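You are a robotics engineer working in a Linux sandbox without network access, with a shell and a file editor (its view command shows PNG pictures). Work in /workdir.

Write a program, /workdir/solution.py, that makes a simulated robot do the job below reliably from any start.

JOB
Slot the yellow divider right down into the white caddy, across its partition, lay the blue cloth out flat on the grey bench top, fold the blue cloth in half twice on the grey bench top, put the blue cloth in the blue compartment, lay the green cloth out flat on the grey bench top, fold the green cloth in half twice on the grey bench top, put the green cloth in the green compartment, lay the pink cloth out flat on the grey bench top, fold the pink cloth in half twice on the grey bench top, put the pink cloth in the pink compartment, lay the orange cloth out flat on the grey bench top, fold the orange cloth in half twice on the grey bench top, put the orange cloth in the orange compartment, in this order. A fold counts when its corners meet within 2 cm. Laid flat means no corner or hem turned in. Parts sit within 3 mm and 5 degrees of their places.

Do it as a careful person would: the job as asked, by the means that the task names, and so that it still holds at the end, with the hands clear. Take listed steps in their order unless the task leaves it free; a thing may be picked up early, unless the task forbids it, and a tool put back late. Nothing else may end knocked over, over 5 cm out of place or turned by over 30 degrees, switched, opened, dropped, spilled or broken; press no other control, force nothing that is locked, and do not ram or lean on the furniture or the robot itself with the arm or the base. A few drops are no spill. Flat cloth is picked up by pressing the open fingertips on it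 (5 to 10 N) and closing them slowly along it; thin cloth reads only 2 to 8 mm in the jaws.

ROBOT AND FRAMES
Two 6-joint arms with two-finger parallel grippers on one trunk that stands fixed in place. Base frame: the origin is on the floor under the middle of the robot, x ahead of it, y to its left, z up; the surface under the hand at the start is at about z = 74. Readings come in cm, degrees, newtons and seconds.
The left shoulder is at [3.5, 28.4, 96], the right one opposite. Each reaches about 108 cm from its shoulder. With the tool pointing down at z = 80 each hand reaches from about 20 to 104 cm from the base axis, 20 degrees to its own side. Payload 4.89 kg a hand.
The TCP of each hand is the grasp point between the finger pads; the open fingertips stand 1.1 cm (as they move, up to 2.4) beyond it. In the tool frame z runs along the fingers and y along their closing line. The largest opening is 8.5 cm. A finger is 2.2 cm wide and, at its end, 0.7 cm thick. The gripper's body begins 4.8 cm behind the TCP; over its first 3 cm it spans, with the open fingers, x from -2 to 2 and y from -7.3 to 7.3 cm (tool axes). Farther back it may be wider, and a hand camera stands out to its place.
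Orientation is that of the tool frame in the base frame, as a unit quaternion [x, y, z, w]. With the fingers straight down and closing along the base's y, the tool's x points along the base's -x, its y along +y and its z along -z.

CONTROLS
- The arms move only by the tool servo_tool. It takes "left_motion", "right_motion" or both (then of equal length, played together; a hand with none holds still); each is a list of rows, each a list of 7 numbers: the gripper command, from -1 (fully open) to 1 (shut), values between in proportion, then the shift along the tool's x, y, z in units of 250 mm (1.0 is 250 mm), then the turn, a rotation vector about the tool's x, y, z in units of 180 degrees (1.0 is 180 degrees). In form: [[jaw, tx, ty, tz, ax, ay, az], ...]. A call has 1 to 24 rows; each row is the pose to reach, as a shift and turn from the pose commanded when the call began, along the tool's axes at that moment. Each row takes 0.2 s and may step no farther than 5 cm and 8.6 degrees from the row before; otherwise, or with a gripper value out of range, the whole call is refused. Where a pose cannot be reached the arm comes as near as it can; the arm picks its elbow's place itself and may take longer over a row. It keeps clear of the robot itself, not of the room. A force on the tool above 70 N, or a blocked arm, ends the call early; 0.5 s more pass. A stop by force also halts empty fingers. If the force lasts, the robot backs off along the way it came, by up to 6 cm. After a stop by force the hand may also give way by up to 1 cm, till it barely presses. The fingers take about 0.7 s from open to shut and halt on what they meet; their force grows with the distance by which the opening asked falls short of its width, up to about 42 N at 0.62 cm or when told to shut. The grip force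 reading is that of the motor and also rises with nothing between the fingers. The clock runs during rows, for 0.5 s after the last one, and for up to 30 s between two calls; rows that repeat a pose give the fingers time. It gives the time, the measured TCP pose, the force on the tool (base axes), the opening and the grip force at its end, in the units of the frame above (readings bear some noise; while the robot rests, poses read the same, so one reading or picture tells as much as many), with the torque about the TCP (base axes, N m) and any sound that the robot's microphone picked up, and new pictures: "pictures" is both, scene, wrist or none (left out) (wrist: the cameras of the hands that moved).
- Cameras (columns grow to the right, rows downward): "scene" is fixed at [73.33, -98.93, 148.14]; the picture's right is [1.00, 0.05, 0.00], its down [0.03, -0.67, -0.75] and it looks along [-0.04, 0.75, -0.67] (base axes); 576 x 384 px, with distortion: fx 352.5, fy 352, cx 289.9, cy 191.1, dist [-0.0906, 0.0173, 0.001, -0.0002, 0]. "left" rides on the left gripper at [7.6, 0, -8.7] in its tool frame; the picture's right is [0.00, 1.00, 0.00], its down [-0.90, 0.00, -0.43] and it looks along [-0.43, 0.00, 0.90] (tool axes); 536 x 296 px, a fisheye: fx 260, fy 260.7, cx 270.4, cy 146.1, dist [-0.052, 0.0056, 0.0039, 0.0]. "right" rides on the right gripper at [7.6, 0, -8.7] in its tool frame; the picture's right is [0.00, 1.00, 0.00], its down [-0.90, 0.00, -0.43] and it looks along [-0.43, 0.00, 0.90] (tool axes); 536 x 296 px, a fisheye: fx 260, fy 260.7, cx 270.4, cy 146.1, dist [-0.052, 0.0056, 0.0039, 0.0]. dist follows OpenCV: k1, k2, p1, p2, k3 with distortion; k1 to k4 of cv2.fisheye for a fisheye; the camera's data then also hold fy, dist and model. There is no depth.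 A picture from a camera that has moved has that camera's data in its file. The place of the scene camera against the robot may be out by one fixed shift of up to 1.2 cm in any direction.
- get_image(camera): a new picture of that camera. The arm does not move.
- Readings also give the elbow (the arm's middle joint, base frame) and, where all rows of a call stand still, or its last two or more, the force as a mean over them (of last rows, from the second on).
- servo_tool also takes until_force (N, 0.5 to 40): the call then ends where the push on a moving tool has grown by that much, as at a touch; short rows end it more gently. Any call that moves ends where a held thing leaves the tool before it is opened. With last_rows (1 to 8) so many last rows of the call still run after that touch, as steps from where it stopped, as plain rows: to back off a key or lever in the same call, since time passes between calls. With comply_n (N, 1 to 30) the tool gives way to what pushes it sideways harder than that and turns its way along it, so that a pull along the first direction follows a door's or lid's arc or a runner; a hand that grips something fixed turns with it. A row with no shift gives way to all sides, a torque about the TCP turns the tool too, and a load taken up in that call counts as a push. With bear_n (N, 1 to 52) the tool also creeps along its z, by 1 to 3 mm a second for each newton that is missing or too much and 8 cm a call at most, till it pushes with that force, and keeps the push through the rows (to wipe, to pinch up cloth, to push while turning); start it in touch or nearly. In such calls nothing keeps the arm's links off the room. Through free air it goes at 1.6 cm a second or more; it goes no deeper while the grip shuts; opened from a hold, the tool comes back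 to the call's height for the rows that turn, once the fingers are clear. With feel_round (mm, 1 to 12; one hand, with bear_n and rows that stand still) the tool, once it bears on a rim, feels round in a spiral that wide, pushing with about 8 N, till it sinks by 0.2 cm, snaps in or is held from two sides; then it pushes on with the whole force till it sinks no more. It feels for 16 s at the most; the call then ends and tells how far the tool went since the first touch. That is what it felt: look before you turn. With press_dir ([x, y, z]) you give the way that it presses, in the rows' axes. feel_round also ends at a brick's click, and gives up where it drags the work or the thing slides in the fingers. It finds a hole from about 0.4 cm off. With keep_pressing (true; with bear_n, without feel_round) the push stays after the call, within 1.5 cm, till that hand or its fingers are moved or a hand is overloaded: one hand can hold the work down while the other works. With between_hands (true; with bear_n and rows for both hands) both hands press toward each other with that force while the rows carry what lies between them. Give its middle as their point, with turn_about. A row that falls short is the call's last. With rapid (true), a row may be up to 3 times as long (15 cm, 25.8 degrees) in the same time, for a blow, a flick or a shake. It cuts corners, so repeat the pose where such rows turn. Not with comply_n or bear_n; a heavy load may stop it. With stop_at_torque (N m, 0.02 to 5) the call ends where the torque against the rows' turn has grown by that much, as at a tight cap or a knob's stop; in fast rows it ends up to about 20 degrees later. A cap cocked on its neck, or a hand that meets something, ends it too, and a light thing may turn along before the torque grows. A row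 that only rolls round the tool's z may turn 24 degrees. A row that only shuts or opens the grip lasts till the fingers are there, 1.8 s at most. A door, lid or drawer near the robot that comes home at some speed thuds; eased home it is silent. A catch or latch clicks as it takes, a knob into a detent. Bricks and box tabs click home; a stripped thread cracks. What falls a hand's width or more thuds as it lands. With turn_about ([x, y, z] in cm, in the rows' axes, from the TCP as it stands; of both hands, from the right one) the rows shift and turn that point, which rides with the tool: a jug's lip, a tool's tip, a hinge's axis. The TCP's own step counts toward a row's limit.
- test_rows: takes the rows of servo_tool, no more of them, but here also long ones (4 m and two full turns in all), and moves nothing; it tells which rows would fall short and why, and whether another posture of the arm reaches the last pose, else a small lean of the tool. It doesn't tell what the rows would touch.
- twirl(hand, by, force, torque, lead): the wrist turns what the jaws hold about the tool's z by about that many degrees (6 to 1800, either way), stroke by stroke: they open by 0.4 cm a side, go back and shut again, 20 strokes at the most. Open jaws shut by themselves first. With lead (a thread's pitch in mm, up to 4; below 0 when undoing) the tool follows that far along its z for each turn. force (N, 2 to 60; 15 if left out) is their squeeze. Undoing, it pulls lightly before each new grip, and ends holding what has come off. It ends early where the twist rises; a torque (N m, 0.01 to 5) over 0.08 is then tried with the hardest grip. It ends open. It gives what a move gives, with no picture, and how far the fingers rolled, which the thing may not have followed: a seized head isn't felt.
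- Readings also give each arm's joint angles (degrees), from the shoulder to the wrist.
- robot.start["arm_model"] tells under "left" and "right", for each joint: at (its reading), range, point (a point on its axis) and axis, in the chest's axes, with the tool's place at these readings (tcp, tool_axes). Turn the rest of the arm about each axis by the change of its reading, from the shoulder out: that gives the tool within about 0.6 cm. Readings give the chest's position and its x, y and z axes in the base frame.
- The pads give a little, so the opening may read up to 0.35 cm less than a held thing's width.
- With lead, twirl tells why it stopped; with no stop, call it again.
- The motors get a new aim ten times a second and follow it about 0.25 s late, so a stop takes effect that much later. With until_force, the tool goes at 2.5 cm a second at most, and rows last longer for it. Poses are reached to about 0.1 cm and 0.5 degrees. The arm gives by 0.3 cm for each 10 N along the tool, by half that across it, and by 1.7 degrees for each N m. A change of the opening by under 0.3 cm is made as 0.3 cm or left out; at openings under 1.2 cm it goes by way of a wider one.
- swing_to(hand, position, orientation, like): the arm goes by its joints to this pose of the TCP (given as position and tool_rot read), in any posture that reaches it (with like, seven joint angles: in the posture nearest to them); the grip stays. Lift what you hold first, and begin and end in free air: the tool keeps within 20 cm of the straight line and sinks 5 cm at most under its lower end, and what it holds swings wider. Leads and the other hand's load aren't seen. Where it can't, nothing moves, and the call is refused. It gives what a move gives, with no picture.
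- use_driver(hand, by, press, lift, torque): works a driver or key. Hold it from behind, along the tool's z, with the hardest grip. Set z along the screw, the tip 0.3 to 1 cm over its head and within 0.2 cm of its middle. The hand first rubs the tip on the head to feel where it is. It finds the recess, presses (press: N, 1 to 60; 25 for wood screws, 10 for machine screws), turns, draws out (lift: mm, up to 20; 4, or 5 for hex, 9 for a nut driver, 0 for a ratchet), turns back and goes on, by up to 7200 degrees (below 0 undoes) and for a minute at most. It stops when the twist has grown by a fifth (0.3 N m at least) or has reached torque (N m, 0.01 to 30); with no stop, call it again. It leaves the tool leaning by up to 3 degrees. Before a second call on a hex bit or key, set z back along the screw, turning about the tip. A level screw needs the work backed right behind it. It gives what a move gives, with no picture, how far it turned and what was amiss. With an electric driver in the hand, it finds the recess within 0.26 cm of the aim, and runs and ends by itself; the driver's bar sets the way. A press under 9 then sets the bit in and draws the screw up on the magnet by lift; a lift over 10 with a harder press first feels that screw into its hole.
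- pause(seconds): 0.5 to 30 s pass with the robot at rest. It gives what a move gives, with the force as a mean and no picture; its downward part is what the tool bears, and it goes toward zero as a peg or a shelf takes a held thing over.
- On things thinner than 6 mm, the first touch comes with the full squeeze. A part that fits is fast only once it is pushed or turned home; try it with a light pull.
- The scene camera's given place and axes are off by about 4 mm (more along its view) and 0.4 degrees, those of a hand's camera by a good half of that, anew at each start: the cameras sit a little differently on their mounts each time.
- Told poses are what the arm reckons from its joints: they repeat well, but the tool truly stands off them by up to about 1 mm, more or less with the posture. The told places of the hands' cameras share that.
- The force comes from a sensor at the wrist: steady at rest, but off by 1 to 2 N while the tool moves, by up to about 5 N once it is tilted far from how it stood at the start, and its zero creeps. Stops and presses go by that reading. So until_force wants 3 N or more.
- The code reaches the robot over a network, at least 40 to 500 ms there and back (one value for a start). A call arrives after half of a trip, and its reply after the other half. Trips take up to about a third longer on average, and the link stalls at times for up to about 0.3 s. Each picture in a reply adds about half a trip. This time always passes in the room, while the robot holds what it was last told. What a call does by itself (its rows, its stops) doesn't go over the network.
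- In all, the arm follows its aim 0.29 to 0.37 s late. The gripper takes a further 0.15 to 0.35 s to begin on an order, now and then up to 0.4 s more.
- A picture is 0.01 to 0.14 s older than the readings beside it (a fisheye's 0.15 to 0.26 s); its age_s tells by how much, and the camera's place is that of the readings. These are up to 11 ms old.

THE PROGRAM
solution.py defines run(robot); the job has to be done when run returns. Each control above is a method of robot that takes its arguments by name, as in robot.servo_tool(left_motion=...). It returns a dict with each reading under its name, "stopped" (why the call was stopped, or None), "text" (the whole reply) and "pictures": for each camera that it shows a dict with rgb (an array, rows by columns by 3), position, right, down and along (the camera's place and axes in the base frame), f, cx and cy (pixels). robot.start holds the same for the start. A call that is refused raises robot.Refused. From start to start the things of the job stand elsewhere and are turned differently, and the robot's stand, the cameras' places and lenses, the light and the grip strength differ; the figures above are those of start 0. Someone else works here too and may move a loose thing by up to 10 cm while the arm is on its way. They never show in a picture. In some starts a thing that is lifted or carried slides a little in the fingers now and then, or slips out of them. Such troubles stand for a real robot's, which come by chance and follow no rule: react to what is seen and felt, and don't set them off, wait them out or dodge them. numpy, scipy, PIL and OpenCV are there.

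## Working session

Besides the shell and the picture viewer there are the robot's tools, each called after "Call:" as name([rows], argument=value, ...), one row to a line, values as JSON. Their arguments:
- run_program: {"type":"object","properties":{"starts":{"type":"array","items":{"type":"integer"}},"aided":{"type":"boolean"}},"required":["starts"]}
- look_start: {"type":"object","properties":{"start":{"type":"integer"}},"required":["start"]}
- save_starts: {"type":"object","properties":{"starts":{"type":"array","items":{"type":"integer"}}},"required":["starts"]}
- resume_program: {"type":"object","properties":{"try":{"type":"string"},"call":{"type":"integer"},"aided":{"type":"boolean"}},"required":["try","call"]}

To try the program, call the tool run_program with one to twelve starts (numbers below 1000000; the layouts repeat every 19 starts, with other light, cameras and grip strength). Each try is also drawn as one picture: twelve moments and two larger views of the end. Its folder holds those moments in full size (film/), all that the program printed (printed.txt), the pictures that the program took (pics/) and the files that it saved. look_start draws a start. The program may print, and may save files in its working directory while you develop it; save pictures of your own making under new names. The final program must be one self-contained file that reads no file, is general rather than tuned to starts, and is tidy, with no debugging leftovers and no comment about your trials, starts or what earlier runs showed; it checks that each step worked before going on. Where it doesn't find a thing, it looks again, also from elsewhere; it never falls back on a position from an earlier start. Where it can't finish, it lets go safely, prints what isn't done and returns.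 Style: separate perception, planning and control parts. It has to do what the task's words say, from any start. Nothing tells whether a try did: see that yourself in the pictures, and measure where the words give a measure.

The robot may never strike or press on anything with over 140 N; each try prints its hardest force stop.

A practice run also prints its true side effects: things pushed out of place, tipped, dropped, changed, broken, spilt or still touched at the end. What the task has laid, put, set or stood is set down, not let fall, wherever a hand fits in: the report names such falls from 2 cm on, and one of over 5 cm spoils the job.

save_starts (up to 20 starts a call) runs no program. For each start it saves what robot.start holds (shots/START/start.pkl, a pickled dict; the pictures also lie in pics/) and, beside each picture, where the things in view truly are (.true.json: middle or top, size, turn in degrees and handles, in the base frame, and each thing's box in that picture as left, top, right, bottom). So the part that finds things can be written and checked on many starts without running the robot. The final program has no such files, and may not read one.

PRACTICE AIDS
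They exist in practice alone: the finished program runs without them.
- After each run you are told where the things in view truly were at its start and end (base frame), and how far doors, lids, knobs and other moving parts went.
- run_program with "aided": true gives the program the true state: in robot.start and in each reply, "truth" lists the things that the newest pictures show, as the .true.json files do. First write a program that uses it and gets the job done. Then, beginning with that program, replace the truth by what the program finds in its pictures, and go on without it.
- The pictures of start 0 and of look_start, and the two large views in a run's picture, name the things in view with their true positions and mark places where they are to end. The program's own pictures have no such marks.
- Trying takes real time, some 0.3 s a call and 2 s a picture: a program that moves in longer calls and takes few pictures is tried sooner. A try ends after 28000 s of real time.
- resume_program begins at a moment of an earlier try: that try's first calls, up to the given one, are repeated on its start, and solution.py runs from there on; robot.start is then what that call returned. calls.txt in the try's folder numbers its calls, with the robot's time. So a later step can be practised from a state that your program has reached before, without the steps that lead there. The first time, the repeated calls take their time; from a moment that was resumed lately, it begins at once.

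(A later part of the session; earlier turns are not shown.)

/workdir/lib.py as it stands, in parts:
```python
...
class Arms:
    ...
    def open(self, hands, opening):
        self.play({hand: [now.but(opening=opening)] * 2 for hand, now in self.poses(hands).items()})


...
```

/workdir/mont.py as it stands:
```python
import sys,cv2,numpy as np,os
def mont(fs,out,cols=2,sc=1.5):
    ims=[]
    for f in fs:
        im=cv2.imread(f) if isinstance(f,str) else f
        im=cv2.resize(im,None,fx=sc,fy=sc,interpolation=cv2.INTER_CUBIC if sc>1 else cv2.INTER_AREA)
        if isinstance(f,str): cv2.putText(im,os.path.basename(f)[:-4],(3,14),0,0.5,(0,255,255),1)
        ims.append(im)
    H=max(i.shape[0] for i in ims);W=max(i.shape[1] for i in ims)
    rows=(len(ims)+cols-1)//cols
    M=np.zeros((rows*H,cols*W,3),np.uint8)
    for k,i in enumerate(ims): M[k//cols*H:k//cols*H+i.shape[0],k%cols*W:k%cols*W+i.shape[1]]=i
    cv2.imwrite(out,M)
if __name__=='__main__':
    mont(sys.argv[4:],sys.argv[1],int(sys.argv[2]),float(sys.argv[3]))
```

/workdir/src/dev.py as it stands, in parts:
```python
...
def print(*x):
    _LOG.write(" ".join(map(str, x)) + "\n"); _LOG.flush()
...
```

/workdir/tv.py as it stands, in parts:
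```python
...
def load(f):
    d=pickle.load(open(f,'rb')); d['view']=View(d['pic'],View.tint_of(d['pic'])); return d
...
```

Call:
run_program(starts=[98,100,101,102,103,104], aided=true)

```text
start 98: the program ran to its end; ended at 478 s after 155 calls; force stops 0; side effects: cloth blue is still touched; picture: runs/013_start98/film.png
truly, at the start (base frame, cm): yellow divider middle [49.0, -21.0, 77.2], turned -90.0 degrees; blue cloth middle [39.7, 20.2, 75.8], its own corners [[44.8, 21.9, 74.1], [37.1, 24.3, 74.1], [30.1, 11.2, 74.3], [50.0, 14.9, 74.1]], 36% lying open; grey bench top top [55.0, -12.7, 74.0], turned -90.0 degrees; blue compartment top [40.6, -33.6, 74.4], turned -90.0 degrees; green cloth middle [60.5, 28.4, 75.6], its own corners [[64.4, 20.8, 74.1], [68.2, 32.6, 75.7], [51.0, 37.6, 74.1], [49.9, 19.9, 76.7]], 46% lying open; green compartment top [40.6, -50.4, 74.4], turned -90.0 degrees; pink cloth middle [67.0, 11.4, 75.5], its own corners [[63.3, 19.5, 74.1], [63.6, 12.1, 74.1], [72.3, -0.1, 74.1], [75.3, 4.7, 74.8]], 24% lying open; pink compartment top [57.4, -33.6, 74.4], turned -90.0 degrees; orange cloth middle [71.2, -12.5, 75.5], its own corners [[69.2, -3.4, 74.1], [75.4, -11.4, 74.1], [76.0, -22.7, 74.5], [59.4, -9.6, 74.1]], 38% lying open; orange compartment top [57.4, -50.4, 74.4], turned -90.0 degrees; white cloth caddy middle [49.0, -42.0, 76.0], turned -90.0 degrees; divider stand middle [49.0, -21.0, 75.1], turned -90.0 degrees
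truly, at the end (base frame, cm): yellow divider middle [48.7, -43.0, 77.0], turned -91.0 degrees; blue cloth middle [41.5, 22.3, 74.6], its own corners [[44.3, 31.5, 74.3], [40.4, 25.2, 74.1], [29.3, 10.8, 74.1], [54.9, 13.1, 74.1]], 65% lying open; grey bench top top [55.0, -12.7, 74.0], turned -90.0 degrees; blue compartment top [40.4, -34.5, 74.4], turned -91.0 degrees; green cloth middle [60.1, 29.4, 75.4], its own corners [[64.2, 20.9, 74.1], [68.7, 33.0, 75.5], [50.5, 37.8, 74.2], [47.5, 23.1, 74.1]], 50% lying open; green compartment top [40.2, -51.3, 74.4], turned -91.0 degrees; pink cloth middle [67.0, 11.4, 75.4], its own corners [[63.2, 19.2, 74.1], [63.6, 12.1, 74.1], [72.3, -0.1, 74.1], [75.3, 4.7, 74.7]], 24% lying open; pink compartment top [57.2, -34.8, 74.4], turned -91.0 degrees; orange cloth middle [71.2, -12.5, 75.5], its own corners [[69.2, -3.4, 74.1], [75.4, -11.4, 74.1], [76.0, -22.7, 74.5], [59.5, -9.5, 74.1]], 38% lying open; orange compartment top [57.0, -51.6, 74.4], turned -91.0 degrees; divider stand middle [49.0, -23.5, 75.1], turned -91.0 degrees; white cloth caddy middle [48.7, -43.0, 76.0], turned -91.0 degrees

start 100: the program ran to its end; ended at 386 s after 132 calls; force stops 0; side effects: none; picture: runs/013_start100/film.png
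truly, at the start (base frame, cm): yellow divider middle [59.0, -21.0, 77.2], turned -90.0 degrees; blue cloth middle [49.7, 20.2, 75.8], its own corners [[54.8, 21.9, 74.1], [47.1, 24.4, 74.1], [40.1, 11.2, 74.3], [60.0, 14.9, 74.1]], 36% lying open; grey bench top top [65.0, -12.7, 74.0], turned -90.0 degrees; blue compartment top [50.6, -33.6, 74.4], turned -90.0 degrees; green cloth middle [68.7, 31.4, 75.6], its own corners [[72.4, 31.2, 74.1], [70.9, 25.7, 75.1], [74.0, 28.1, 77.6], [72.6, 41.5, 74.1]], 23% lying open; green compartment top [50.6, -50.4, 74.4], turned -90.0 degrees; pink cloth middle [82.3, 12.7, 75.6], its own corners [[77.6, 19.3, 74.1], [76.0, 10.8, 74.1], [89.5, 2.1, 74.1], [92.6, 12.0, 74.4]], 28% lying open; pink compartment top [67.4, -33.6, 74.4], turned -90.0 degrees; orange cloth middle [81.2, -12.5, 75.5], its own corners [[79.2, -3.4, 74.1], [85.4, -11.4, 74.1], [86.0, -22.7, 74.5], [69.4, -9.6, 74.1]], 38% lying open; orange compartment top [67.4, -50.4, 74.4], turned -90.0 degrees; white cloth caddy middle [59.0, -42.0, 76.0], turned -90.0 degrees; divider stand middle [59.0, -21.0, 75.1], turned -90.0 degrees
truly, at the end (base frame, cm): yellow divider middle [58.9, -41.8, 77.0], turned -90.0 degrees; blue cloth middle [55.3, 16.8, 74.8], its own corners [[60.6, 29.3, 74.6], [47.2, 21.5, 74.1], [42.8, 6.3, 74.4], [65.3, 12.3, 74.1]], 64% lying open; grey bench top top [65.0, -12.7, 74.0], turned -90.0 degrees; blue compartment top [50.5, -33.4, 74.4], turned -90.0 degrees; green cloth middle [67.8, 30.9, 75.3], its own corners [[72.5, 30.9, 74.1], [70.6, 25.6, 75.0], [72.1, 26.9, 77.7], [72.3, 41.1, 74.1]], 24% lying open; green compartment top [50.5, -50.2, 74.4], turned -90.0 degrees; pink cloth middle [82.3, 12.7, 75.6],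 its own corners [[77.6, 19.3, 74.1], [76.0, 10.8, 74.1], [89.5, 2.1, 74.1], [92.6, 12.0, 74.4]], 28% lying open; pink compartment top [67.3, -33.4, 74.4], turned -90.0 degrees; orange cloth middle [81.2, -12.5, 75.5], its own corners [[79.2, -3.4, 74.1], [85.4, -11.4, 74.1], [86.0, -22.7, 74.5], [69.5, -9.5, 74.1]], 38% lying open; orange compartment top [67.3, -50.2, 74.4], turned -90.0 degrees; divider stand middle [59.0, -20.7, 75.1], turned -90.0 degrees

start 101: the program ran to its end; ended at 423 s after 136 calls; force stops 0; side effects: none; picture: runs/013_start101/film.png
truly, at the start (base frame, cm): yellow divider middle [64.0, -11.0, 77.2], turned -90.0 degrees; blue cloth middle [54.8, 30.2, 75.8], its own corners [[59.8, 31.9, 74.1], [52.1, 34.3, 74.1], [45.1, 21.2, 74.3], [65.0, 24.9, 74.1]], 36% lying open; grey bench top top [70.0, -2.7, 74.0], turned -90.0 degrees; blue compartment top [55.6, -23.6, 74.4], turned -90.0 degrees; green cloth middle [74.6, 41.8, 75.8], its own corners [[77.4, 41.0, 74.1], [74.8, 34.7, 75.9], [80.1, 39.5, 77.0], [76.5, 53.4, 74.1]], 23% lying open; green compartment top [55.6, -40.4, 74.4], turned -90.0 degrees; pink cloth middle [87.3, 23.2, 75.5], its own corners [[83.5, 29.7, 74.1], [82.3, 21.4, 74.1], [92.1, 11.0, 74.1], [97.1, 23.5, 74.5]], 30% lying open; pink compartment top [72.4, -23.6, 74.4], turned -90.0 degrees; orange cloth middle [86.2, -2.5, 75.5], its own corners [[84.2, 6.5, 74.1], [90.4, -1.4, 74.1], [91.0, -12.7, 74.5], [74.4, 0.4, 74.1]], 38% lying open; orange compartment top [72.4, -40.4, 74.4], turned -90.0 degrees; divider stand middle [64.0, -11.0, 75.1], turned -90.0 degrees; white cloth caddy middle [64.0, -32.0, 76.0], turned -90.0 degrees
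truly, at the end (base frame, cm): yellow divider middle [63.9, -31.8, 77.0], turned -90.0 degrees; blue cloth middle [59.5, 26.3, 74.8], its own corners [[65.6, 40.3, 75.1], [51.9, 27.6, 74.1], [48.9, 15.0, 74.4], [67.9, 25.6, 74.3]], 60% lying open; grey bench top top [70.0, -2.7, 74.0], turned -90.0 degrees; blue compartment top [55.5, -23.3, 74.4], turned -90.0 degrees; green cloth middle [74.6, 41.8, 75.8], its own corners [[77.4, 41.0, 74.1], [74.8, 34.7, 75.9], [80.1, 39.5, 77.0], [76.5, 53.4, 74.1]], 23% lying open; green compartment top [55.5, -40.1, 74.4], turned -90.0 degrees; pink cloth middle [87.3, 23.2, 75.5], its own corners [[83.5, 29.7, 74.1], [82.3, 21.4, 74.1], [92.1, 11.0, 74.1], [97.1, 23.5, 74.5]], 30% lying open; pink compartment top [72.3, -23.3, 74.4], turned -90.0 degrees; orange cloth middle [86.2, -2.5, 75.5], its own corners [[84.2, 6.6, 74.1], [90.4, -1.4, 74.1], [91.0, -12.7, 74.5], [74.5, 0.4, 74.1]], 38% lying open; orange compartment top [72.3, -40.1, 74.4], turned -90.0 degrees; divider stand middle [64.0, -10.8, 75.1], turned -90.0 degrees; white cloth caddy middle [63.9, -31.7, 76.0], turned -90.0 degrees

start 102: the program ran to its end; ended at 411 s after 130 calls; force stops 0; side effects: none; picture: runs/013_start102/film.png
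truly, at the start (base frame, cm): yellow divider middle [69.0, -21.0, 77.2], turned -90.0 degrees; blue cloth middle [59.7, 20.2, 75.8], its own corners [[64.8, 21.9, 74.1], [57.1, 24.4, 74.1], [50.1, 11.2, 74.3], [70.0, 14.9, 74.1]], 36% lying open; grey bench top top [75.0, -12.7, 74.0], turned -90.0 degrees; blue compartment top [60.6, -33.6, 74.4], turned -90.0 degrees; green cloth middle [78.9, 31.6, 75.9], its own corners [[82.5, 31.7, 74.1], [79.4, 25.6, 77.6], [84.2, 27.3, 76.5], [82.5, 41.9, 74.1]], 23% lying open; green compartment top [60.6, -50.4, 74.4], turned -90.0 degrees; pink cloth middle [89.5, 9.6, 75.3], its own corners [[85.5, 15.8, 74.3], [85.7, 7.3, 74.1], [94.9, -1.4, 74.1], [100.4, 7.4, 74.3]], 29% lying open; pink compartment top [77.4, -33.6, 74.4], turned -90.0 degrees; orange cloth middle [91.2, -12.5, 75.5], its own corners [[89.2, -3.4, 74.1], [95.4, -11.4, 74.1], [96.0, -22.7, 74.5], [79.4, -9.6, 74.1]], 38% lying open; orange compartment top [77.4, -50.4, 74.4], turned -90.0 degrees; white cloth caddy middle [69.0, -42.0, 76.0], turned -90.0 degrees; divider stand middle [69.0, -21.0, 75.1], turned -90.0 degrees
truly, at the end (base frame, cm): yellow divider middle [68.9, -42.1, 78.8], turned -90.0 degrees; blue cloth middle [64.5, 19.8, 74.8], its own corners [[70.3, 33.8, 74.5], [57.7, 21.2, 74.1], [54.3, 10.2, 74.1], [75.9, 12.6, 74.4]], 61% lying open; grey bench top top [75.0, -12.7, 74.0], turned -90.0 degrees; blue compartment top [61.0, -33.7, 74.4], turned -90.0 degrees; green cloth middle [78.9, 31.6, 75.9], its own corners [[82.5, 31.7, 74.1], [79.4, 25.6, 77.6], [84.2, 27.3, 76.5], [82.5, 41.9, 74.1]], 23% lying open; green compartment top [61.0, -50.5, 74.4], turned -90.0 degrees; pink cloth middle [89.5, 9.6, 75.3],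 its own corners [[85.5, 15.8, 74.3], [85.7, 7.3, 74.1], [94.9, -1.4, 74.1], [100.4, 7.4, 74.3]], 29% lying open; pink compartment top [77.8, -33.7, 74.4], turned -90.0 degrees; orange cloth middle [91.2, -12.5, 75.5], its own corners [[89.2, -3.4, 74.1], [95.4, -11.4, 74.1], [96.0, -22.7, 74.5], [79.5, -9.5, 74.1]], 38% lying open; orange compartment top [77.8, -50.5, 74.4], turned -90.0 degrees

start 103: the program ran to its end; ended at 189 s after 65 calls; force stops 0; side effects: none; picture: runs/013_start103/film.png
truly, at the start (base frame, cm): yellow divider middle [64.0, -16.0, 77.2], turned -90.0 degrees; blue cloth middle [54.8, 25.2, 75.8], its own corners [[59.8, 26.9, 74.1], [52.1, 29.3, 74.1], [45.1, 16.2, 74.3], [65.0, 19.9, 74.1]], 36% lying open; grey bench top top [70.0, -7.7, 74.0], turned -90.0 degrees; blue compartment top [55.6, -28.6, 74.4], turned -90.0 degrees; green cloth middle [80.2, 33.5, 75.7], its own corners [[83.4, 33.5, 74.1], [79.5, 27.1, 74.4], [86.2, 29.6, 76.4], [86.4, 42.1, 74.1]], 23% lying open; green compartment top [55.6, -45.4, 74.4], turned -90.0 degrees; pink cloth middle [84.8, 13.3, 75.5], its own corners [[80.5, 20.4, 74.1], [79.2, 12.7, 74.1], [91.3, 2.4, 74.2], [93.4, 7.7, 75.2]], 25% lying open; pink compartment top [72.4, -28.6, 74.4], turned -90.0 degrees; orange cloth middle [86.2, -7.5, 75.5], its own corners [[84.2, 1.4, 74.1], [90.4, -6.4, 74.1], [91.0, -17.7, 74.5], [74.4, -4.6, 74.1]], 38% lying open; orange compartment top [72.4, -45.4, 74.4], turned -90.0 degrees; divider stand middle [64.0, -16.0, 75.1], turned -90.0 degrees; white cloth caddy middle [64.0, -37.0, 76.0], turned -90.0 degrees
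truly, at the end (base frame, cm): yellow divider middle [63.9, -36.9, 77.0], turned -90.0 degrees; blue cloth middle [56.0, 26.2, 75.1], its own corners [[63.2, 33.0, 74.1], [52.9, 29.1, 74.1], [43.5, 16.3, 74.1], [67.3, 17.0, 74.1]], 54% lying open; grey bench top top [70.0, -7.7, 74.0], turned -90.0 degrees; blue compartment top [55.6, -28.5, 74.4], turned -90.0 degrees; green cloth middle [80.2, 33.5, 75.7], its own corners [[83.4, 33.5, 74.1], [79.5, 27.1, 74.4], [86.2, 29.6, 76.4], [86.4, 42.1, 74.1]], 23% lying open; green compartment top [55.6, -45.3, 74.4], turned -90.0 degrees; pink cloth middle [84.8, 13.3, 75.5], its own corners [[80.5, 20.4, 74.1], [79.2, 12.7, 74.1], [91.3, 2.4, 74.2], [93.4, 7.7, 75.2]], 25% lying open; pink compartment top [72.4, -28.5, 74.4], turned -90.0 degrees; orange cloth middle [86.2, -7.5, 75.5], its own corners [[84.2, 1.4, 74.1], [90.4, -6.4, 74.1], [91.0, -17.7, 74.5], [74.5, -4.6, 74.1]], 38% lying open; orange compartment top [72.4, -45.3, 74.4], turned -90.0 degrees

start 104: the program ran to its end; ended at 456 s after 182 calls; force stops 0; side effects: cloth orange is still touched; picture: runs/013_start104/film.png
truly, at the start (base frame, cm): yellow divider middle [54.0, -16.0, 77.2], turned -90.0 degrees; blue cloth middle [44.7, 25.2, 75.8], its own corners [[49.8, 26.9, 74.1], [42.1, 29.3, 74.1], [35.1, 16.2, 74.3], [55.0, 19.9, 74.1]], 36% lying open; grey bench top top [60.0, -7.7, 74.0], turned -90.0 degrees; blue compartment top [45.6, -28.6, 74.4], turned -90.0 degrees; green cloth middle [63.8, 36.5, 75.6], its own corners [[67.5, 36.3, 74.1], [65.3, 29.6, 74.3], [69.4, 35.0, 77.9], [67.6, 46.0, 74.1]], 23% lying open; green compartment top [45.6, -45.4, 74.4], turned -90.0 degrees; pink cloth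 middle [76.7, 16.8, 75.6], its own corners [[73.0, 23.8, 74.1], [71.6, 15.9, 74.1], [82.7, 5.8, 74.1], [85.5, 11.7, 75.4]], 24% lying open; pink compartment top [62.4, -28.6, 74.4], turned -90.0 degrees; orange cloth middle [76.2, -7.5, 75.5], its own corners [[74.2, 1.6, 74.1], [80.4, -6.4, 74.1], [81.0, -17.7, 74.5], [64.4, -4.6, 74.1]], 38% lying open; orange compartment top [62.4, -45.4, 74.4], turned -90.0 degrees; white cloth caddy middle [54.0, -37.0, 76.0], turned -90.0 degrees; divider stand middle [54.0, -16.0, 75.1], turned -90.0 degrees
truly, at the end (base frame, cm): yellow divider middle [54.0, -36.8, 77.0], turned -90.0 degrees; blue cloth middle [43.9, 27.2, 74.8], its own corners [[43.2, 42.0, 74.1], [40.9, 28.1, 74.1], [37.0, 12.9, 74.9], [59.1, 24.2, 74.1]], 60% lying open; grey bench top top [60.0, -7.7, 74.0], turned -90.0 degrees; blue compartment top [45.5, -28.4, 74.4], turned -90.0 degrees; green cloth middle [63.5, 40.2, 75.6], its own corners [[69.1, 37.9, 74.1], [66.1, 34.7, 75.5], [68.6, 41.9, 75.8], [66.7, 49.0, 74.1]], 23% lying open; pink cloth middle [76.7, 16.8, 75.6], its own corners [[73.0, 23.8, 74.1], [71.6, 15.9, 74.1], [82.7, 5.8, 74.1], [85.5, 11.7, 75.4]], 24% lying open; pink compartment top [62.3, -28.4, 74.4], turned -90.0 degrees; orange cloth middle [76.2, -8.2, 75.6], its own corners [[74.3, 2.0, 74.1], [80.4, -6.4, 74.1], [81.2, -17.8, 74.5], [64.0, -11.5, 74.1]], 36% lying open; orange compartment top [62.4, -45.2, 74.4], turned -90.0 degrees; divider stand middle [54.0, -15.7, 75.1], turned -90.0 degrees; white cloth caddy middle [53.9, -36.8, 76.0], turned -90.0 degrees
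```

```bash
cd /workdir; python3 sheet.py 013 9 | cut -c1-420
```

```text
== 013_start100
VAR DIV [59.21 -20.78 77.34] -0.06 [59.04 -41.8 74.44] -0.08 
VAR DIV 1.0 
VAR CAD [59.02 -41.81 74.44] TRUE yellow divider [58.5 -41.8 82.0] -90.0 3 
VAR SLOT [0.06 -0.03 0.53] TRUE yellow divider [58.9 -41.8 77.0] -90.0 0 TRUE white cloth caddy [58.9 -41.8 76.0] -90.0 0 
27 blue 0.15 | t62 0.36 > 2 E2 way180 tilt40 splay10 tests1 0.0s W [0.2 0.2] SPAN 32.8 
VAR TROUBLE the fingers hold nothing 
38 blue 0.15 | t97 0.42 > 2 E2 way180 tilt40 splay8 tests1 0.0s W [0.24 0.2] SPAN 32.8 
VAR TROUBLE the fingers hold nothing 
49 blue 0.15 | t134 0.49 > 1 E2 way115 tilt30 splay0 tests1 0.1s W [0.24] 
VAR TROUBLE the fingers hold nothing 
58 blue 0.15 | t162 0.51 > 2 E2 way180 tilt40 splay3 tests1 0.0s W [0.24 0.2] SPAN 32.7 
VAR TROUBLE the fingers hold nothing 
70 blue 0.15 | t198 0.51 > 1 E2 way115 tilt30 splay0 tests1 0.1s W [0.24] 
VAR TROUBLE the fingers hold nothing 
79 blue 0.15 | t226 0.51 > 1 E2 way-65 tilt30 splay0 tests1 0.1s W [0.71] 
VAR TROUBLE the fingers hold nothing 
88 blue 0.15 | t254 0.54 > 1 E2 way115 tilt30 splay0 tests1 0.1s W [0.32] 
VAR TROUBLE the fingers hold nothing 
97 blue 0.15 | t281 0.58 > 2 E2 way180 tilt40 splay10 tests1 0.0s W [0.28 0.28] SPAN 32.7 
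VAR TROUBLE the fingers hold nothing 
110 blue 0.15 | t321 0.68 > 2 E2 way180 tilt40 splay6 tests1 0.0s W [0.2 0.2] SPAN 32.7 
VAR TROUBLE the fingers hold nothing 
123 blue 0.15 | t353 0.65 > 2 E2 way180 tilt40 splay1 tests1 0.0s W [0.32 0.2] SPAN 32.8 
VAR TROUBLE the fingers hold nothing 
VAR Traceback (most recent call last): File "solution.py" line 1425 in run job.put_away(colour); print("SEE" _N[0] colour 1.0 "| DONE | T" dist(colour)) ~~~~~~~~~~~~^^^^^^^^ File "solution.py" line 1342 in put_away cloth way = self.lay_flat(colour) ~~~~~~~~~~~~~^^^^^^^^ File "solution.py" line 1339 in lay_flat raise Trouble("it would not lie flat") <run_path>.Trouble: it would not lie flat 
== 013_start101
VAR DIV [64.08 -10.76 77.36] 0.04 [63.99 -31.8 74.48] 0.02 
VAR DIV 1.0 
VAR CAD [63.96 -31.81 74.48] TRUE yellow divider [63.4 -31.8 82.0] -90.0 3 
VAR SLOT [0.05 -0.03 0.45] TRUE yellow divider [63.9 -31.8 77.0] -90.0 0 TRUE white cloth caddy [63.9 -31.7 76.0] -90.0 0 
27 blue 0.15 | t58 0.36 > 2 E3 way180 tilt40 splay10 tests1 0.0s W [0.21 0.21] SPAN 32.7 
VAR TROUBLE the fingers hold nothing 
39 blue 0.15 | t102 0.42 > 2 E3 way180 tilt40 splay9 tests1 0.0s W [0.24 0.24] SPAN 32.9 
VAR TROUBLE the fingers hold nothing 
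50 blue 0.15 | t141 0.46 > 2 E3 way180 tilt40 splay4 tests1 0.0s W [0.28 0.24] SPAN 32.7 
VAR TROUBLE the fingers hold nothing 
61 blue 0.15 | t184 0.47 > 2 E3 way180 tilt40 splay3 tests1 0.0s W [0.24 0.24] SPAN 32.8 
VAR TROUBLE the fingers hold nothing 
72 blue 0.15 | t224 0.48 > 2 E3 way180 tilt40 splay1 tests1 0.0s W [0.28 0.28] SPAN 32.7 
VAR TROUBLE the fingers hold nothing 
83 blue 0.15 | t260 0.49 > 2 E3 way180 tilt40 splay10 tests1 0.0s W [0.77 0.63] SPAN 32.7 
VAR TROUBLE the fingers hold nothing 
95 blue 0.15 | t297 0.55 > 2 E3 way180 tilt40 splay10 tests1 0.0s W [0.21 0.28] SPAN 32.8 
VAR TROUBLE the fingers hold nothing 
107 blue 0.15 | t333 0.56 > 2 E3 way180 tilt40 splay2 tests1 0.0s W [0.24 0.32] SPAN 32.8 
VAR TROUBLE the fingers hold nothing 
118 blue 0.15 | t368 0.58 > 1 E3 way-90 tilt30 splay0 tests1 0.0s W [0.28] 
VAR TROUBLE the fingers hold nothing 
127 blue 0.15 | t392 0.58 > 2 E3 way180 tilt40 splay0 tests1 0.0s W [0.28 0.32] SPAN 32.7 
VAR TROUBLE the fingers hold nothing 
VAR Traceback (most recent call last): File "solution.py" line 1425 in run job.put_away(colour); print("SEE" _N[0] colour 1.0 "| DONE | T" dist(colour)) ~~~~~~~~~~~~^^^^^^^^ File "solution.py" line 1342 in put_away cloth way = self.lay_flat(colour) ~~~~~~~~~~~~~^^^^^^^^ File "solution.py" line 1339 in lay_flat raise Trouble("it would not lie flat") <run_path>.Trouble: it would not lie flat 
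== 013_start102
VAR DIV [69.32 -21.19 77.16] -0.07 [69.13 -42.18 74.19] -0.01 
VAR DIV 1.0 
VAR CAD [69.19 -42.16 74.19] TRUE yellow divider [68.4 -42.1 81.9] -90.0 3 
VAR SLOT [-0.01 -0.05 2.37] TRUE yellow divider [68.9 -42.1 78.8] -90.0 6 TRUE white cloth caddy [69.4 -42.1 76.0] -90.0 0 
27 blue 0.15 | t64 0.36 > 2 E3 way180 tilt40 splay10 tests1 0.0s W [0.2 0.2] SPAN 32.7 
VAR TROUBLE the fingers hold nothing 
38 blue 0.15 | t104 0.44 > 2 E3 way180 tilt40 splay5 tests4 0.1s W [0.27 0.24] SPAN 32.6 
VAR TROUBLE the fingers hold nothing 
52 blue 0.15 | t145 0.44 > 2 E3 way0 tilt25 splay4 tests1 0.0s W [0.31 0.2] SPAN 32.7 
VAR TROUBLE the fingers hold nothing 
63 blue 0.15 | t182 0.44 > 2 E3 way180 tilt40 splay10 tests1 0.0s W [0.68 0.2] SPAN 32.7 
VAR TROUBLE the fingers hold nothing 
74 blue 0.15 | t220 0.49 > 1 E3 way-90 tilt30 splay0 tests1 0.1s W [0.24] 
VAR TROUBLE the fingers hold nothing 
83 blue 0.15 | t249 0.53 > 2 E3 way180 tilt40 splay4 tests1 0.0s W [0.24 0.48] SPAN 32.6 
VAR TROUBLE the fingers hold nothing 
95 blue 0.15 | t291 0.53 > 2 E3 way180 tilt40 splay10 tests1 0.0s W [0.2 0.24] SPAN 32.6 
VAR TROUBLE the fingers hold nothing 
106 blue 0.15 | t331 0.57 > 2 E3 way180 tilt40 splay7 tests1 0.0s W [0.2 0.27] SPAN 32.8 
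VAR TROUBLE the fingers hold nothing 
117 blue 0.15 | t369 0.56 > 2 E3 way180 tilt40 splay6 tests2 0.1s W [0.27 0.48] SPAN 32.9 
VAR TROUBLE the fingers hold nothing 
VAR Traceback (most recent call last): File "solution.py" line 1425 in run job.put_away(colour); print("SEE" _N[0] colour 1.0 "| DONE | T" dist(colour)) ~~~~~~~~~~~~^^^^^^^^ File "solution.py" line 1342 in put_away cloth way = self.lay_flat(colour) ~~~~~~~~~~~~~^^^^^^^^ File "solution.py" line 1314 in lay_flat cloth = self.see_cloth(colour 38 if near is None else 48 near=near) File "solution.py" line 1396 in see_clot
== 013_start103
VAR DIV [64.14 -15.96 77.32] -0.12 [64.03 -36.94 74.39] -0.09 
VAR DIV 1.0 
VAR CAD [64.01 -36.92 74.39] TRUE yellow divider [63.5 -36.9 81.5] -90.0 5 
VAR SLOT [-0.03 -0.01 1.02] TRUE yellow divider [63.9 -36.9 77.0] -90.0 0 TRUE white cloth caddy [64.0 -36.9 76.0] -90.0 0 
27 blue 0.15 | t63 0.36 > 2 E2 way180 tilt40 splay10 tests1 0.0s W [0.2 0.2] SPAN 32.8 
VAR TROUBLE the fingers hold nothing 
38 blue 0.15 | t109 0.45 > 2 E2 way0 tilt25 splay3 tests1 0.0s W [0.33 0.2] SPAN 32.9 
VAR TROUBLE the fingers hold nothing 
49 blue 0.15 | t146 0.47 > 2 E2 way180 tilt40 splay10 tests5 0.1s W [0.73 0.4] SPAN 32.7 
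VAR TROUBLE the fingers hold nothing 
VAR Traceback (most recent call last): File "solution.py" line 1425 in run job.put_away(colour); print("SEE" _N[0] colour 1.0 "| DONE | T" dist(colour)) ~~~~~~~~~~~~^^^^^^^^ File "solution.py" line 1342 in put_away cloth way = self.lay_flat(colour) ~~~~~~~~~~~~~^^^^^^^^ File "solution.py" line 1314 in lay_flat cloth = self.see_cloth(colour 38 if near is None else 48 near=near) File "solution.py" line 1396 in see_clot
== 013_start104
VAR DIV [54.06 -15.82 77.35] 0.09 [53.93 -36.86 74.45] 0.13 
VAR DIV 1.0 
VAR CAD [53.93 -36.85 74.45] TRUE yellow divider [53.6 -36.8 82.0] -90.0 3 
VAR SLOT [0.1 0.02 0.48] TRUE yellow divider [54.0 -36.8 77.0] -90.0 0 TRUE white cloth caddy [53.9 -36.8 76.0] -90.0 0 
29 blue 0.15 | t65 0.36 > 1 H way-65 tilt0 splay0 tests1 0.1s W [0.2] 
40 blue 0.15 | t96 0.39 > 1 H way-65 tilt0 splay0 tests8 0.2s W [0.2] 
58 blue 0.15 | t129 0.38 > 1 H way-65 tilt0 splay0 tests12 0.3s W [0.23] 
80 blue 0.15 | t163 0.39 > 2 H way180 tilt0 splay0 tests14 0.3s W [0.23 0.23] SPAN 32.7 
108 blue 0.15 | t211 0.39 > 2 H way180 tilt0 splay0 tests1 0.0s W [0.2 0.4] SPAN 32.8 
121 blue 0.15 | t253 0.44 > 2 H way0 tilt0 splay0 tests1 0.0s W [0.16 0.2] SPAN 32.8 
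134 blue 0.15 | t291 0.46 > 2 H way0 tilt0 splay0 tests1 0.0s W [0.64 0.4] SPAN 32.8 
147 blue 0.15 | t334 0.47 > 2 H way0 tilt0 splay0 tests1 0.0s W [0.75 0.4] SPAN 32.8 
160 blue 0.15 | t377 0.49 > 2 H way0 tilt0 splay0 tests1 0.0s W [0.85 0.36] SPAN 32.7 
173 blue 0.15 | t420 0.52 > 2 H way0 tilt0 splay0 tests1 0.0s W [0.4 0.36] SPAN 32.7 
VAR Traceback (most recent call last): File "solution.py" line 1425 in run job.put_away(colour); print("SEE" _N[0] colour 1.0 "| DONE | T" dist(colour)) ~~~~~~~~~~~~^^^^^^^^ File "solution.py" line 1342 in put_away cloth way = self.lay_flat(colour) ~~~~~~~~~~~~~^^^^^^^^ File "solution.py" line 1339 in lay_flat raise Trouble("it would not lie flat") <run_path>.Trouble: it would not lie flat 
== 013_start98
VAR DIV [49.34 -20.91 77.24] -0.16 [49.14 -41.93 74.3 ] -0.1 
VAR DIV 1.0 
VAR CAD [49.16 -41.92 74.3 ] TRUE yellow divider [48.5 -41.9 81.9] -90.0 4 
VAR SLOT [0.06 0.02 0.53] TRUE yellow divider [48.9 -41.8 77.0] -90.0 0 TRUE white cloth caddy [48.9 -41.9 76.0] -90.0 0 
31 blue 0.15 | t72 0.35 > 2 H way180 tilt0 splay0 tests1 0.0s W [0.43 0.24] SPAN 32.7 
44 blue 0.15 | t115 0.53 > 2 H way180 tilt0 splay0 tests1 0.0s W [0.41 0.29] SPAN 32.7 
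57 blue 0.15 | t160 0.57 > 2 H way0 tilt0 splay0 tests1 0.0s W [0.36 0.24] SPAN 32.7 
70 blue 0.15 | t204 0.54 > 2 H way0 tilt0 splay0 tests1 0.0s W [0.29 0.24] SPAN 32.7 
83 blue 0.15 | t243 0.58 > 2 H way0 tilt0 splay0 tests1 0.0s W [0.53 0.24] SPAN 32.7 
96 blue 0.15 | t286 0.58 > 2 H way0 tilt0 splay0 tests1 0.0s W [0.84 0.24] SPAN 32.8 
109 blue 0.15 | t328 0.6 > 2 H way180 tilt0 splay0 tests1 0.0s W [0.19 0.31] SPAN 32.8 
122 blue 0.15 | t372 0.66 > 2 H way180 tilt0 splay0 tests1 0.0s W [0.0 0.24] 
VAR TROUBLE the fingers hold nothing 
133 blue 0.15 | t396 0.65 > 2 H way0 tilt0 splay0 tests1 0.0s W [0.43 0.36] SPAN 32.8 
146 blue 0.15 | t440 0.65 > 2 H way180 tilt0 splay0 tests1 0.0s W [0.41 0.29] SPAN 32.6 
VAR Traceback (most recent call last): File "solution.py" line 1425 in run job.put_away(colour); print("SEE" _N[0] colour 1.0 "| DONE | T" dist(colour)) ~~~~~~~~~~~~^^^^^^^^ File "solution.py" line 1342 in put_away cloth way = self.lay_flat(colour) ~~~~~~~~~~~~~^^^^^^^^ File "solution.py" line 1339 in lay_flat raise Trouble("it would not lie flat") <run_path>.Trouble: it would not lie flat 
```

View /workdir/v/a.png

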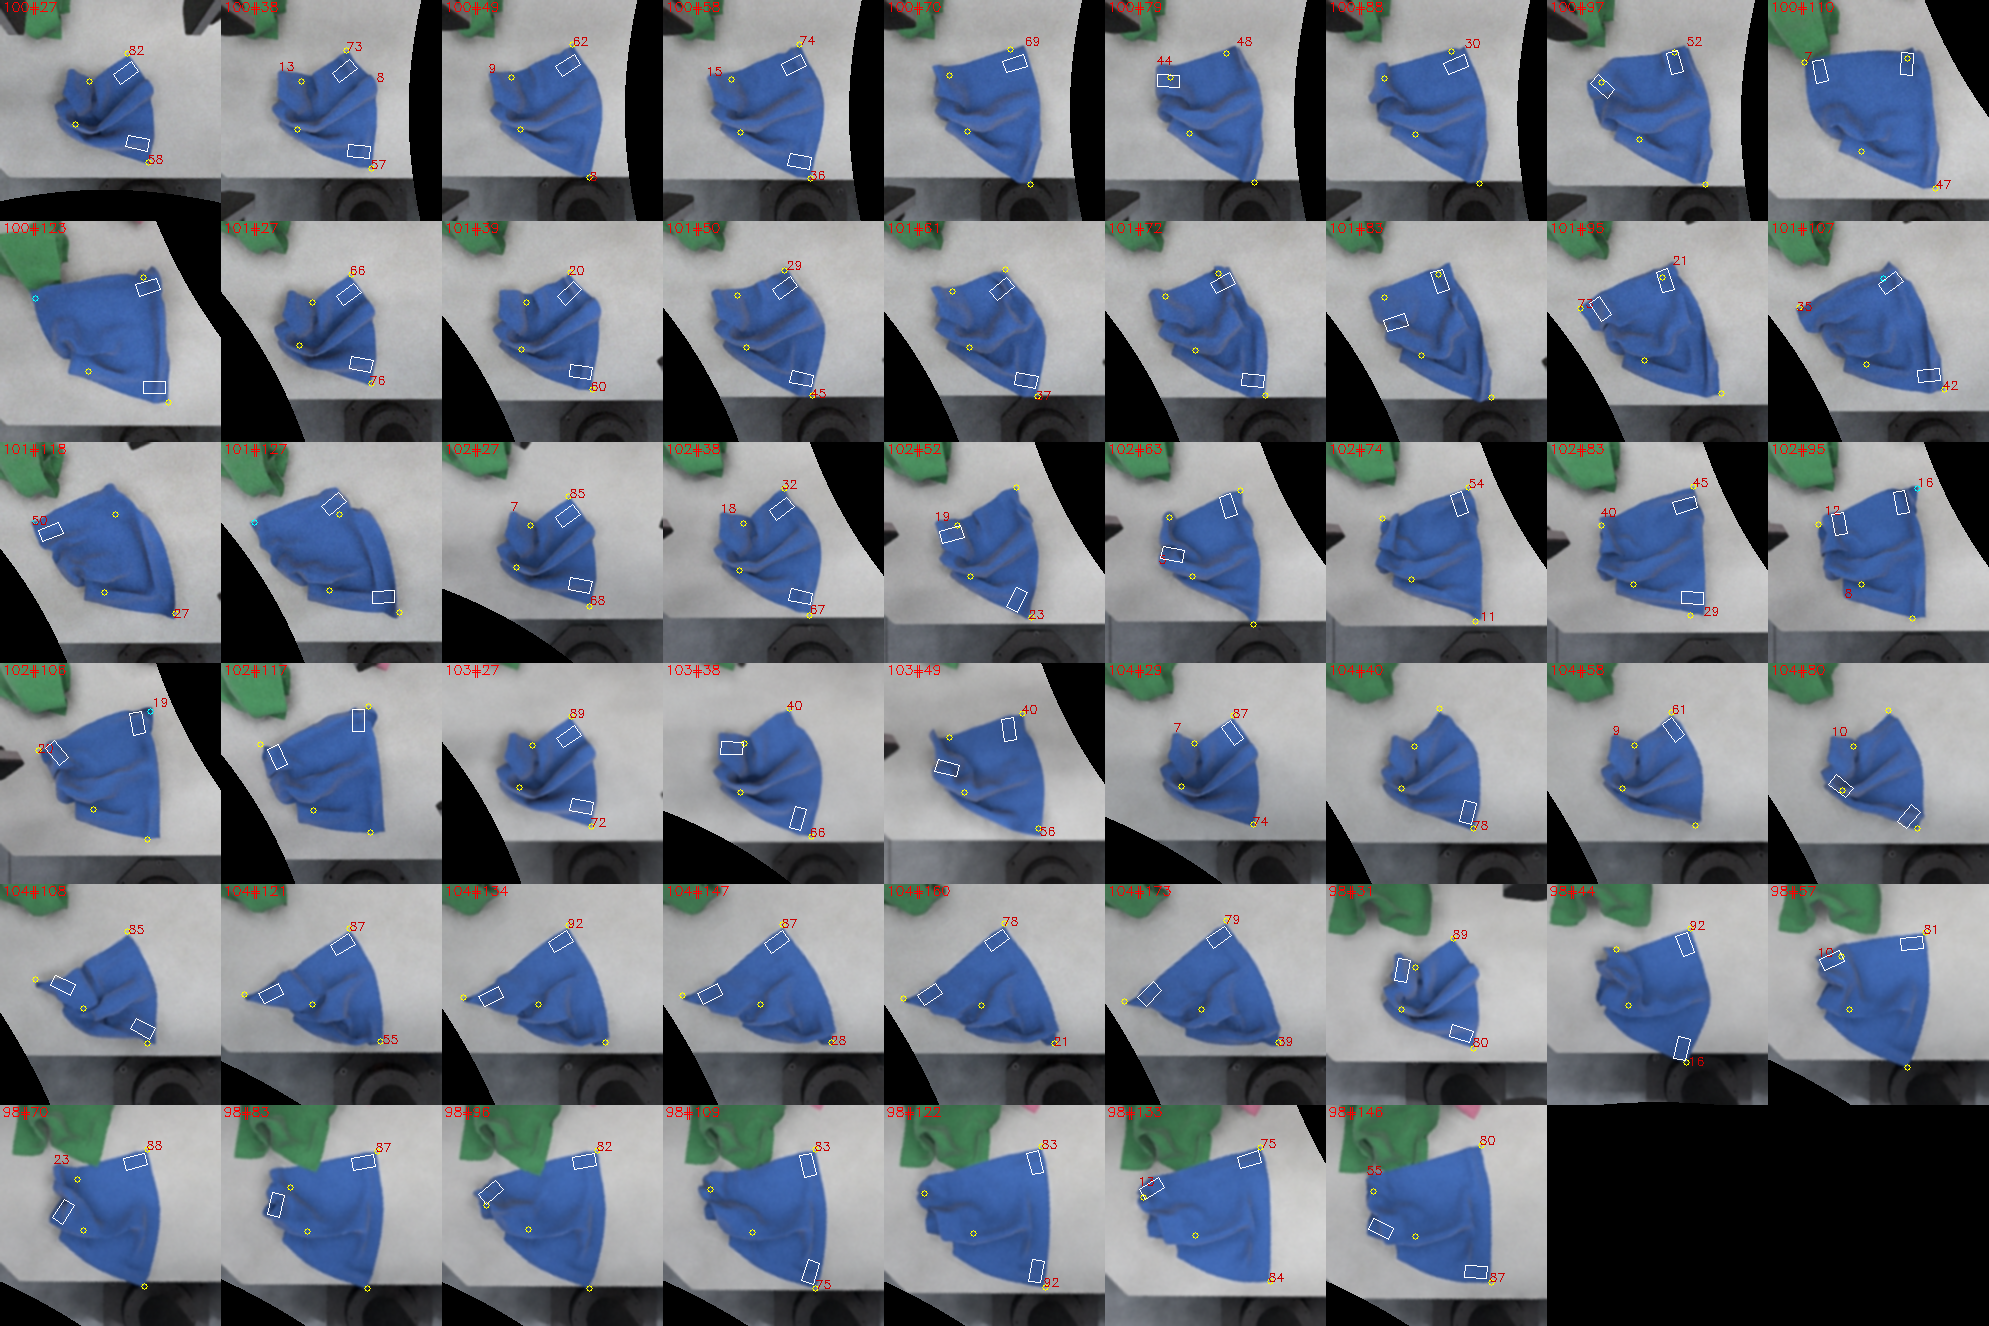

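```bash
cd /workdir && for s in 102 103; do grep -B3 "Traceback" runs/013_start$s/log.txt | cut -c1-420; tail -2 runs/013_start$s/log.txt | cut -c1-250; done; grep -h " test " runs/013_*/log.txt | sed 's/.*test [0-9]* //; s/[0-9.]\+/N/g; s/short by.*//' | sort | uniq -c | sort -rn | head; for s in 102 103 100; do grep "slot_divider" runs/013_start$s/log.txt | grep -v look | cut -c1-200; done
```

```text
  #128 771s t=407.4 look_down>look_from>travel>follow | l [45.83, 49.9, 103.8] F[-0.65, 0.15, -0.2] w8.53 g0.0 | r [58.27, 19.47, 101.43] F[-0.55, 0.12, -0.01] w8.53 g0.1
  #129 lay_flat>see_cloth>see_cloth>look_down>look_from>look right
  #130 775s t=410.7 look_down>look_from>travel>follow | r [59.62, 18.16, 102.54] F[0.1, -0.1, -0.7] w8.53 g0.0
VAR Traceback (most recent call last):
<run_path>.Trouble: a hand fell short of its goal

  #63 352s t=185.4 look_down>look_from>travel>follow | l [45.91, 49.95, 103.93] F[-0.42, 0.49, 0.19] w8.51 g0.0 | r [50.24, 24.6, 101.59] F[-0.47, 0.01, 0.65] w8.51 g0.1
  #64 lay_flat>see_cloth>see_cloth>look_down>look_from>look right
  #65 357s t=188.5 look_down>look_from>travel>follow | r [52.74, 23.05, 102.98] F[-0.5, -0.1, 0.2] w8.51 g0.0
VAR Traceback (most recent call last):
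<run_path>.Trouble: a hand fell short of its goal

     52 every row is in reach
     18 left hand would fall short: row N, N, N, N (row N: joint N at its end (N is at the shoulder); 
     12 right hand would fall short: row N, N, N (row N: joint N at its end (N is at the shoulder); 
      4 left hand would fall short: row N, N, N, N (row N: the arm would meet the other arm; 
      3 left hand would fall short: row N, N (row N: joint N at its end (N is at the shoulder); 
      1 right hand would fall short: row N, N, N, N (row N: joint N at its end (N is at the shoulder); 
      1 left hand would fall short: row N, N, N, N, N (row N: joint N at its end (N is at the shoulder); 
  #13 39s t=28.8 slot_divider>follow | r [67.4, -21.19, 79.47] F[-0.1, 0.1, 0.1] w3.03 g0.0
  #14 42s t=31.7 slot_divider>shut | r [67.41, -21.2, 79.47] F[-0.25, 0.09, -0.18] w0.41 g36.0
  #15 51s t=35.7 slot_divider>follow | r [66.86, -42.2, 84.22] F[-0.2, 0.1, -1.4] w0.41 g36.4
  #18 63s t=42.7 slot_divider>slot | r [67.03, -41.95, 82.36] F[-0.1, -2.4, -0.5] w0.41 g36.1
  #19 72s t=48.4 slot_divider>slot | r [67.09, -42.1, 81.25] F[-1.1, 0.3, 6.6] w0.41 g36.3
  #20 77s t=51.5 slot_divider>slot | r [67.32, -42.18, 81.16] F[-0.4, 0.6, 1.0] w0.41 g35.9 >> ["stopped in row 11 (right hand): the force on the tool changed by as much as was asked; the commanded po
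  #21 80s t=53.4 slot_divider>slot>open | r [67.22, -42.23, 81.06] F[-0.42, 0.34, -0.07] w2.99 g0.0
  #13 38s t=28.4 slot_divider>follow | r [62.25, -15.93, 79.6] F[-0.1, -0.2, 0.1] w3.04 g0.1
  #14 42s t=30.9 slot_divider>shut | r [62.24, -15.94, 79.59] F[0.07, -0.26, -0.17] w0.4 g28.8
  #15 49s t=34.9 slot_divider>follow | r [61.95, -37.0, 84.53] F[1.3, 0.1, -0.1] w0.4 g28.9
  #18 61s t=41.6 slot_divider>slot | r [61.83, -36.71, 82.65] F[0.4, -2.0, -0.2] w0.4 g28.8
  #19 70s t=47.4 slot_divider>slot | r [62.07, -36.86, 81.01] F[1.2, -0.6, -0.3] w0.4 g28.9
  #20 76s t=51.6 slot_divider>slot | r [62.2, -36.94, 79.88] F[0.0, -0.6, 2.0] w0.4 g29.4 >> ["stopped in row 16 (right hand): the force on the tool changed by as much as was asked; the commanded pose
  #21 79s t=53.6 slot_divider>slot>open | r [62.1, -36.95, 79.91] F[0.47, -0.34, 0.53] w2.99 g0.0
  #13 36s t=27.2 slot_divider>follow | r [57.35, -20.81, 79.68] F[0.2, 0.2, 0.8] w2.95 g0.1
  #14 39s t=29.8 slot_divider>shut | r [57.35, -20.81, 79.66] F[0.05, 0.14, 0.62] w0.41 g29.8
  #15 46s t=33.7 slot_divider>follow | r [56.94, -41.75, 84.58] F[-0.1, 0.2, -0.5] w0.41 g30.5
  #18 57s t=40.1 slot_divider>slot | r [56.86, -41.7, 82.71] F[-0.2, -2.2, -0.6] w0.41 g30.2
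  #19 68s t=45.8 slot_divider>slot | r [57.04, -41.66, 81.08] F[0.5, -0.3, -0.1] w0.41 g30.5
  #20 74s t=49.9 slot_divider>slot | r [57.19, -41.83, 79.47] F[-1.0, 0.5, 11.7] w0.41 g30.3
  #21 77s t=52.4 slot_divider>slot>open | r [57.2, -41.83, 79.47] F[0.36, 0.49, 0.64] w3.0 g0.0
```

```bash
cd /workdir && grep -h " test " runs/013_*/log.txt | grep joint | cut -c1-170 | awk 'NR%5==1'; grep -n "" runs/013_start103/calls.txt | tail -4 | cut -c1-300; sed -n '/#5[5-9] /,$p' runs/013_start103/log.txt | head -12 | cut -c1-250; python3 - <<'EOF'
from tv import *
for f in ('runs/013_start103/v0064.pkl','runs/013_start102/v0129.pkl'):
    p=load(f)['pic']; print(p['position'],p['right'],p['along'])
print(pickle.load(open('shots/0/start.pkl','rb'))['arm_model']['right']['range'])
EOF
```

```text
  #39 test 7 left hand would fall short: row 5, 6 (row 5: joint 6 at its end (1 is at the shoulder); short by 7.4 cm and 77.0 degrees; no clear posture reaches the last p
  #42 test 8 right hand would fall short: row 6, 7, 8 (row 6: joint 6 at its end (1 is at the shoulder); short by 3.6 cm and 49.0 degrees; another posture of the arm reac
  #47 test 8 left hand would fall short: row 3, 4, 5, 6, 7 (row 3: joint 6 at its end (1 is at the shoulder); short by 5.0 cm and 92.0 degrees; another posture of the arm
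  #63 test 8 right hand would fall short: row 6, 7, 8 (row 6: joint 6 at its end (1 is at the shoulder); short by 3.5 cm and 49.0 degrees; another posture of the arm reac
  #68 test 8 left hand would fall short: row 3, 4, 5, 6 (row 3: joint 6 at its end (1 is at the shoulder); short by 5.7 cm and 108.0 degrees; another posture of the arm r
  #84 test 8 left hand would fall short: row 3, 4, 5, 6 (row 3: joint 6 at its end (1 is at the shoulder); short by 4.5 cm and 77.0 degrees; another posture of the arm re
  #89 test 8 right hand would fall short: row 6, 7, 8 (row 6: joint 6 at its end (1 is at the shoulder); short by 3.7 cm and 49.0 degrees; another posture of the arm reac
62:62 181.8 s servo_tool
63:63 185.4 s servo_tool
64:64 185.7 s get_image
65:65 188.5 s servo_tool
  #55 268s t=152.8 pinch>pinch>travel>follow | l [55.76, 30.94, 76.7] F[-1.8, 0.4, 8.7] w3.63 g1.6 | r [62.65, 19.96, 76.46] F[-0.7, -1.6, 3.9] w3.61 g0.9
  #56 310s t=161.0 put_away>lay_flat>pinch>pinch>shut | l [55.75, 30.97, 76.94] F[-0.48, -0.18, 7.49] w0.84 g28.6 | r [62.69, 19.98, 76.57] F[0.71, 0.23, 7.07] w0.44 g5.0
  #57 320s t=163.0 put_away>lay_flat>pinch>pinch | l [55.7, 30.97, 79.62] F[-0.2, -0.1, 0.3] w0.73 g23.9 | r [62.67, 19.94, 79.2] F[0.2, -0.2, -0.2] w0.4 g3.7
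W [0.73, 0.4]
  #58 330s t=167.2 put_away>lay_flat>spread>follow | l [79.81, 15.49, 100.54] F[-0.5, 0.7, 0.7] w0.0 g26.7 | r [79.79, 0.52, 100.54] F[0.3, 0.3, -0.5] w0.0 g26.9
  #59 337s t=173.0 lay_flat>spread>stretch>stretch | l [79.79, 20.27, 100.47] F[-0.1, 0.2, 0.0] w0.0 g25.9 | r [79.81, -4.27, 100.4] F[1.0, 0.1, 0.8] w0.0 g26.6
  #60 344s t=178.3 lay_flat>spread>stretch>stretch | l [79.77, 24.53, 100.32] F[0.2, -0.4, 0.3] w0.0 g26.4 | r [79.78, -8.56, 100.32] F[0.9, -0.3, -0.3] w0.0 g26.9
SPAN 32.7
VAR TROUBLE the fingers hold nothing
  #61 346s t=180.5 put_away>lay_flat>let_go>open | l [79.77, 24.53, 100.33] F[0.22, -0.44, 0.17] w4.0 g0.1 | r [79.77, -8.54, 100.32] F[0.97, -0.2, -0.29] w4.0 g0.1
  #62 348s t=181.8 put_away>lay_flat>let_go | l [79.79, 24.52, 108.26] F[0.3, 0.5, 0.5] w4.0 g0.1 | r [77.95, -9.34, 108.24] F[0.2, -0.1, 0.1] w4.0 g0.1
  #63 352s t=185.4 look_down>look_from>travel>follow | l [45.91, 49.95, 103.93] F[-0.42, 0.49, 0.19] w8.51 g0.0 | r [50.24, 24.6, 101.59] F[-0.47, 0.01, 0.65] w8.51 g0.1
[ 52.83  20.24 111.92] [-8.633e-01 -5.046e-01  1.000e-04] [-0.0979  0.1673 -0.981 ]
[ 60.81  14.85 111.76] [-0.8654 -0.5011 -0.0049] [-0.0924  0.169  -0.9813]
[[-170.0, 170.0], [-95.0, 112.0], [0.0, 0.0], [2.0, 164.0], [-66.0, 273.0], [-170.0, 170.0], [-175.0, 175.0]]
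```

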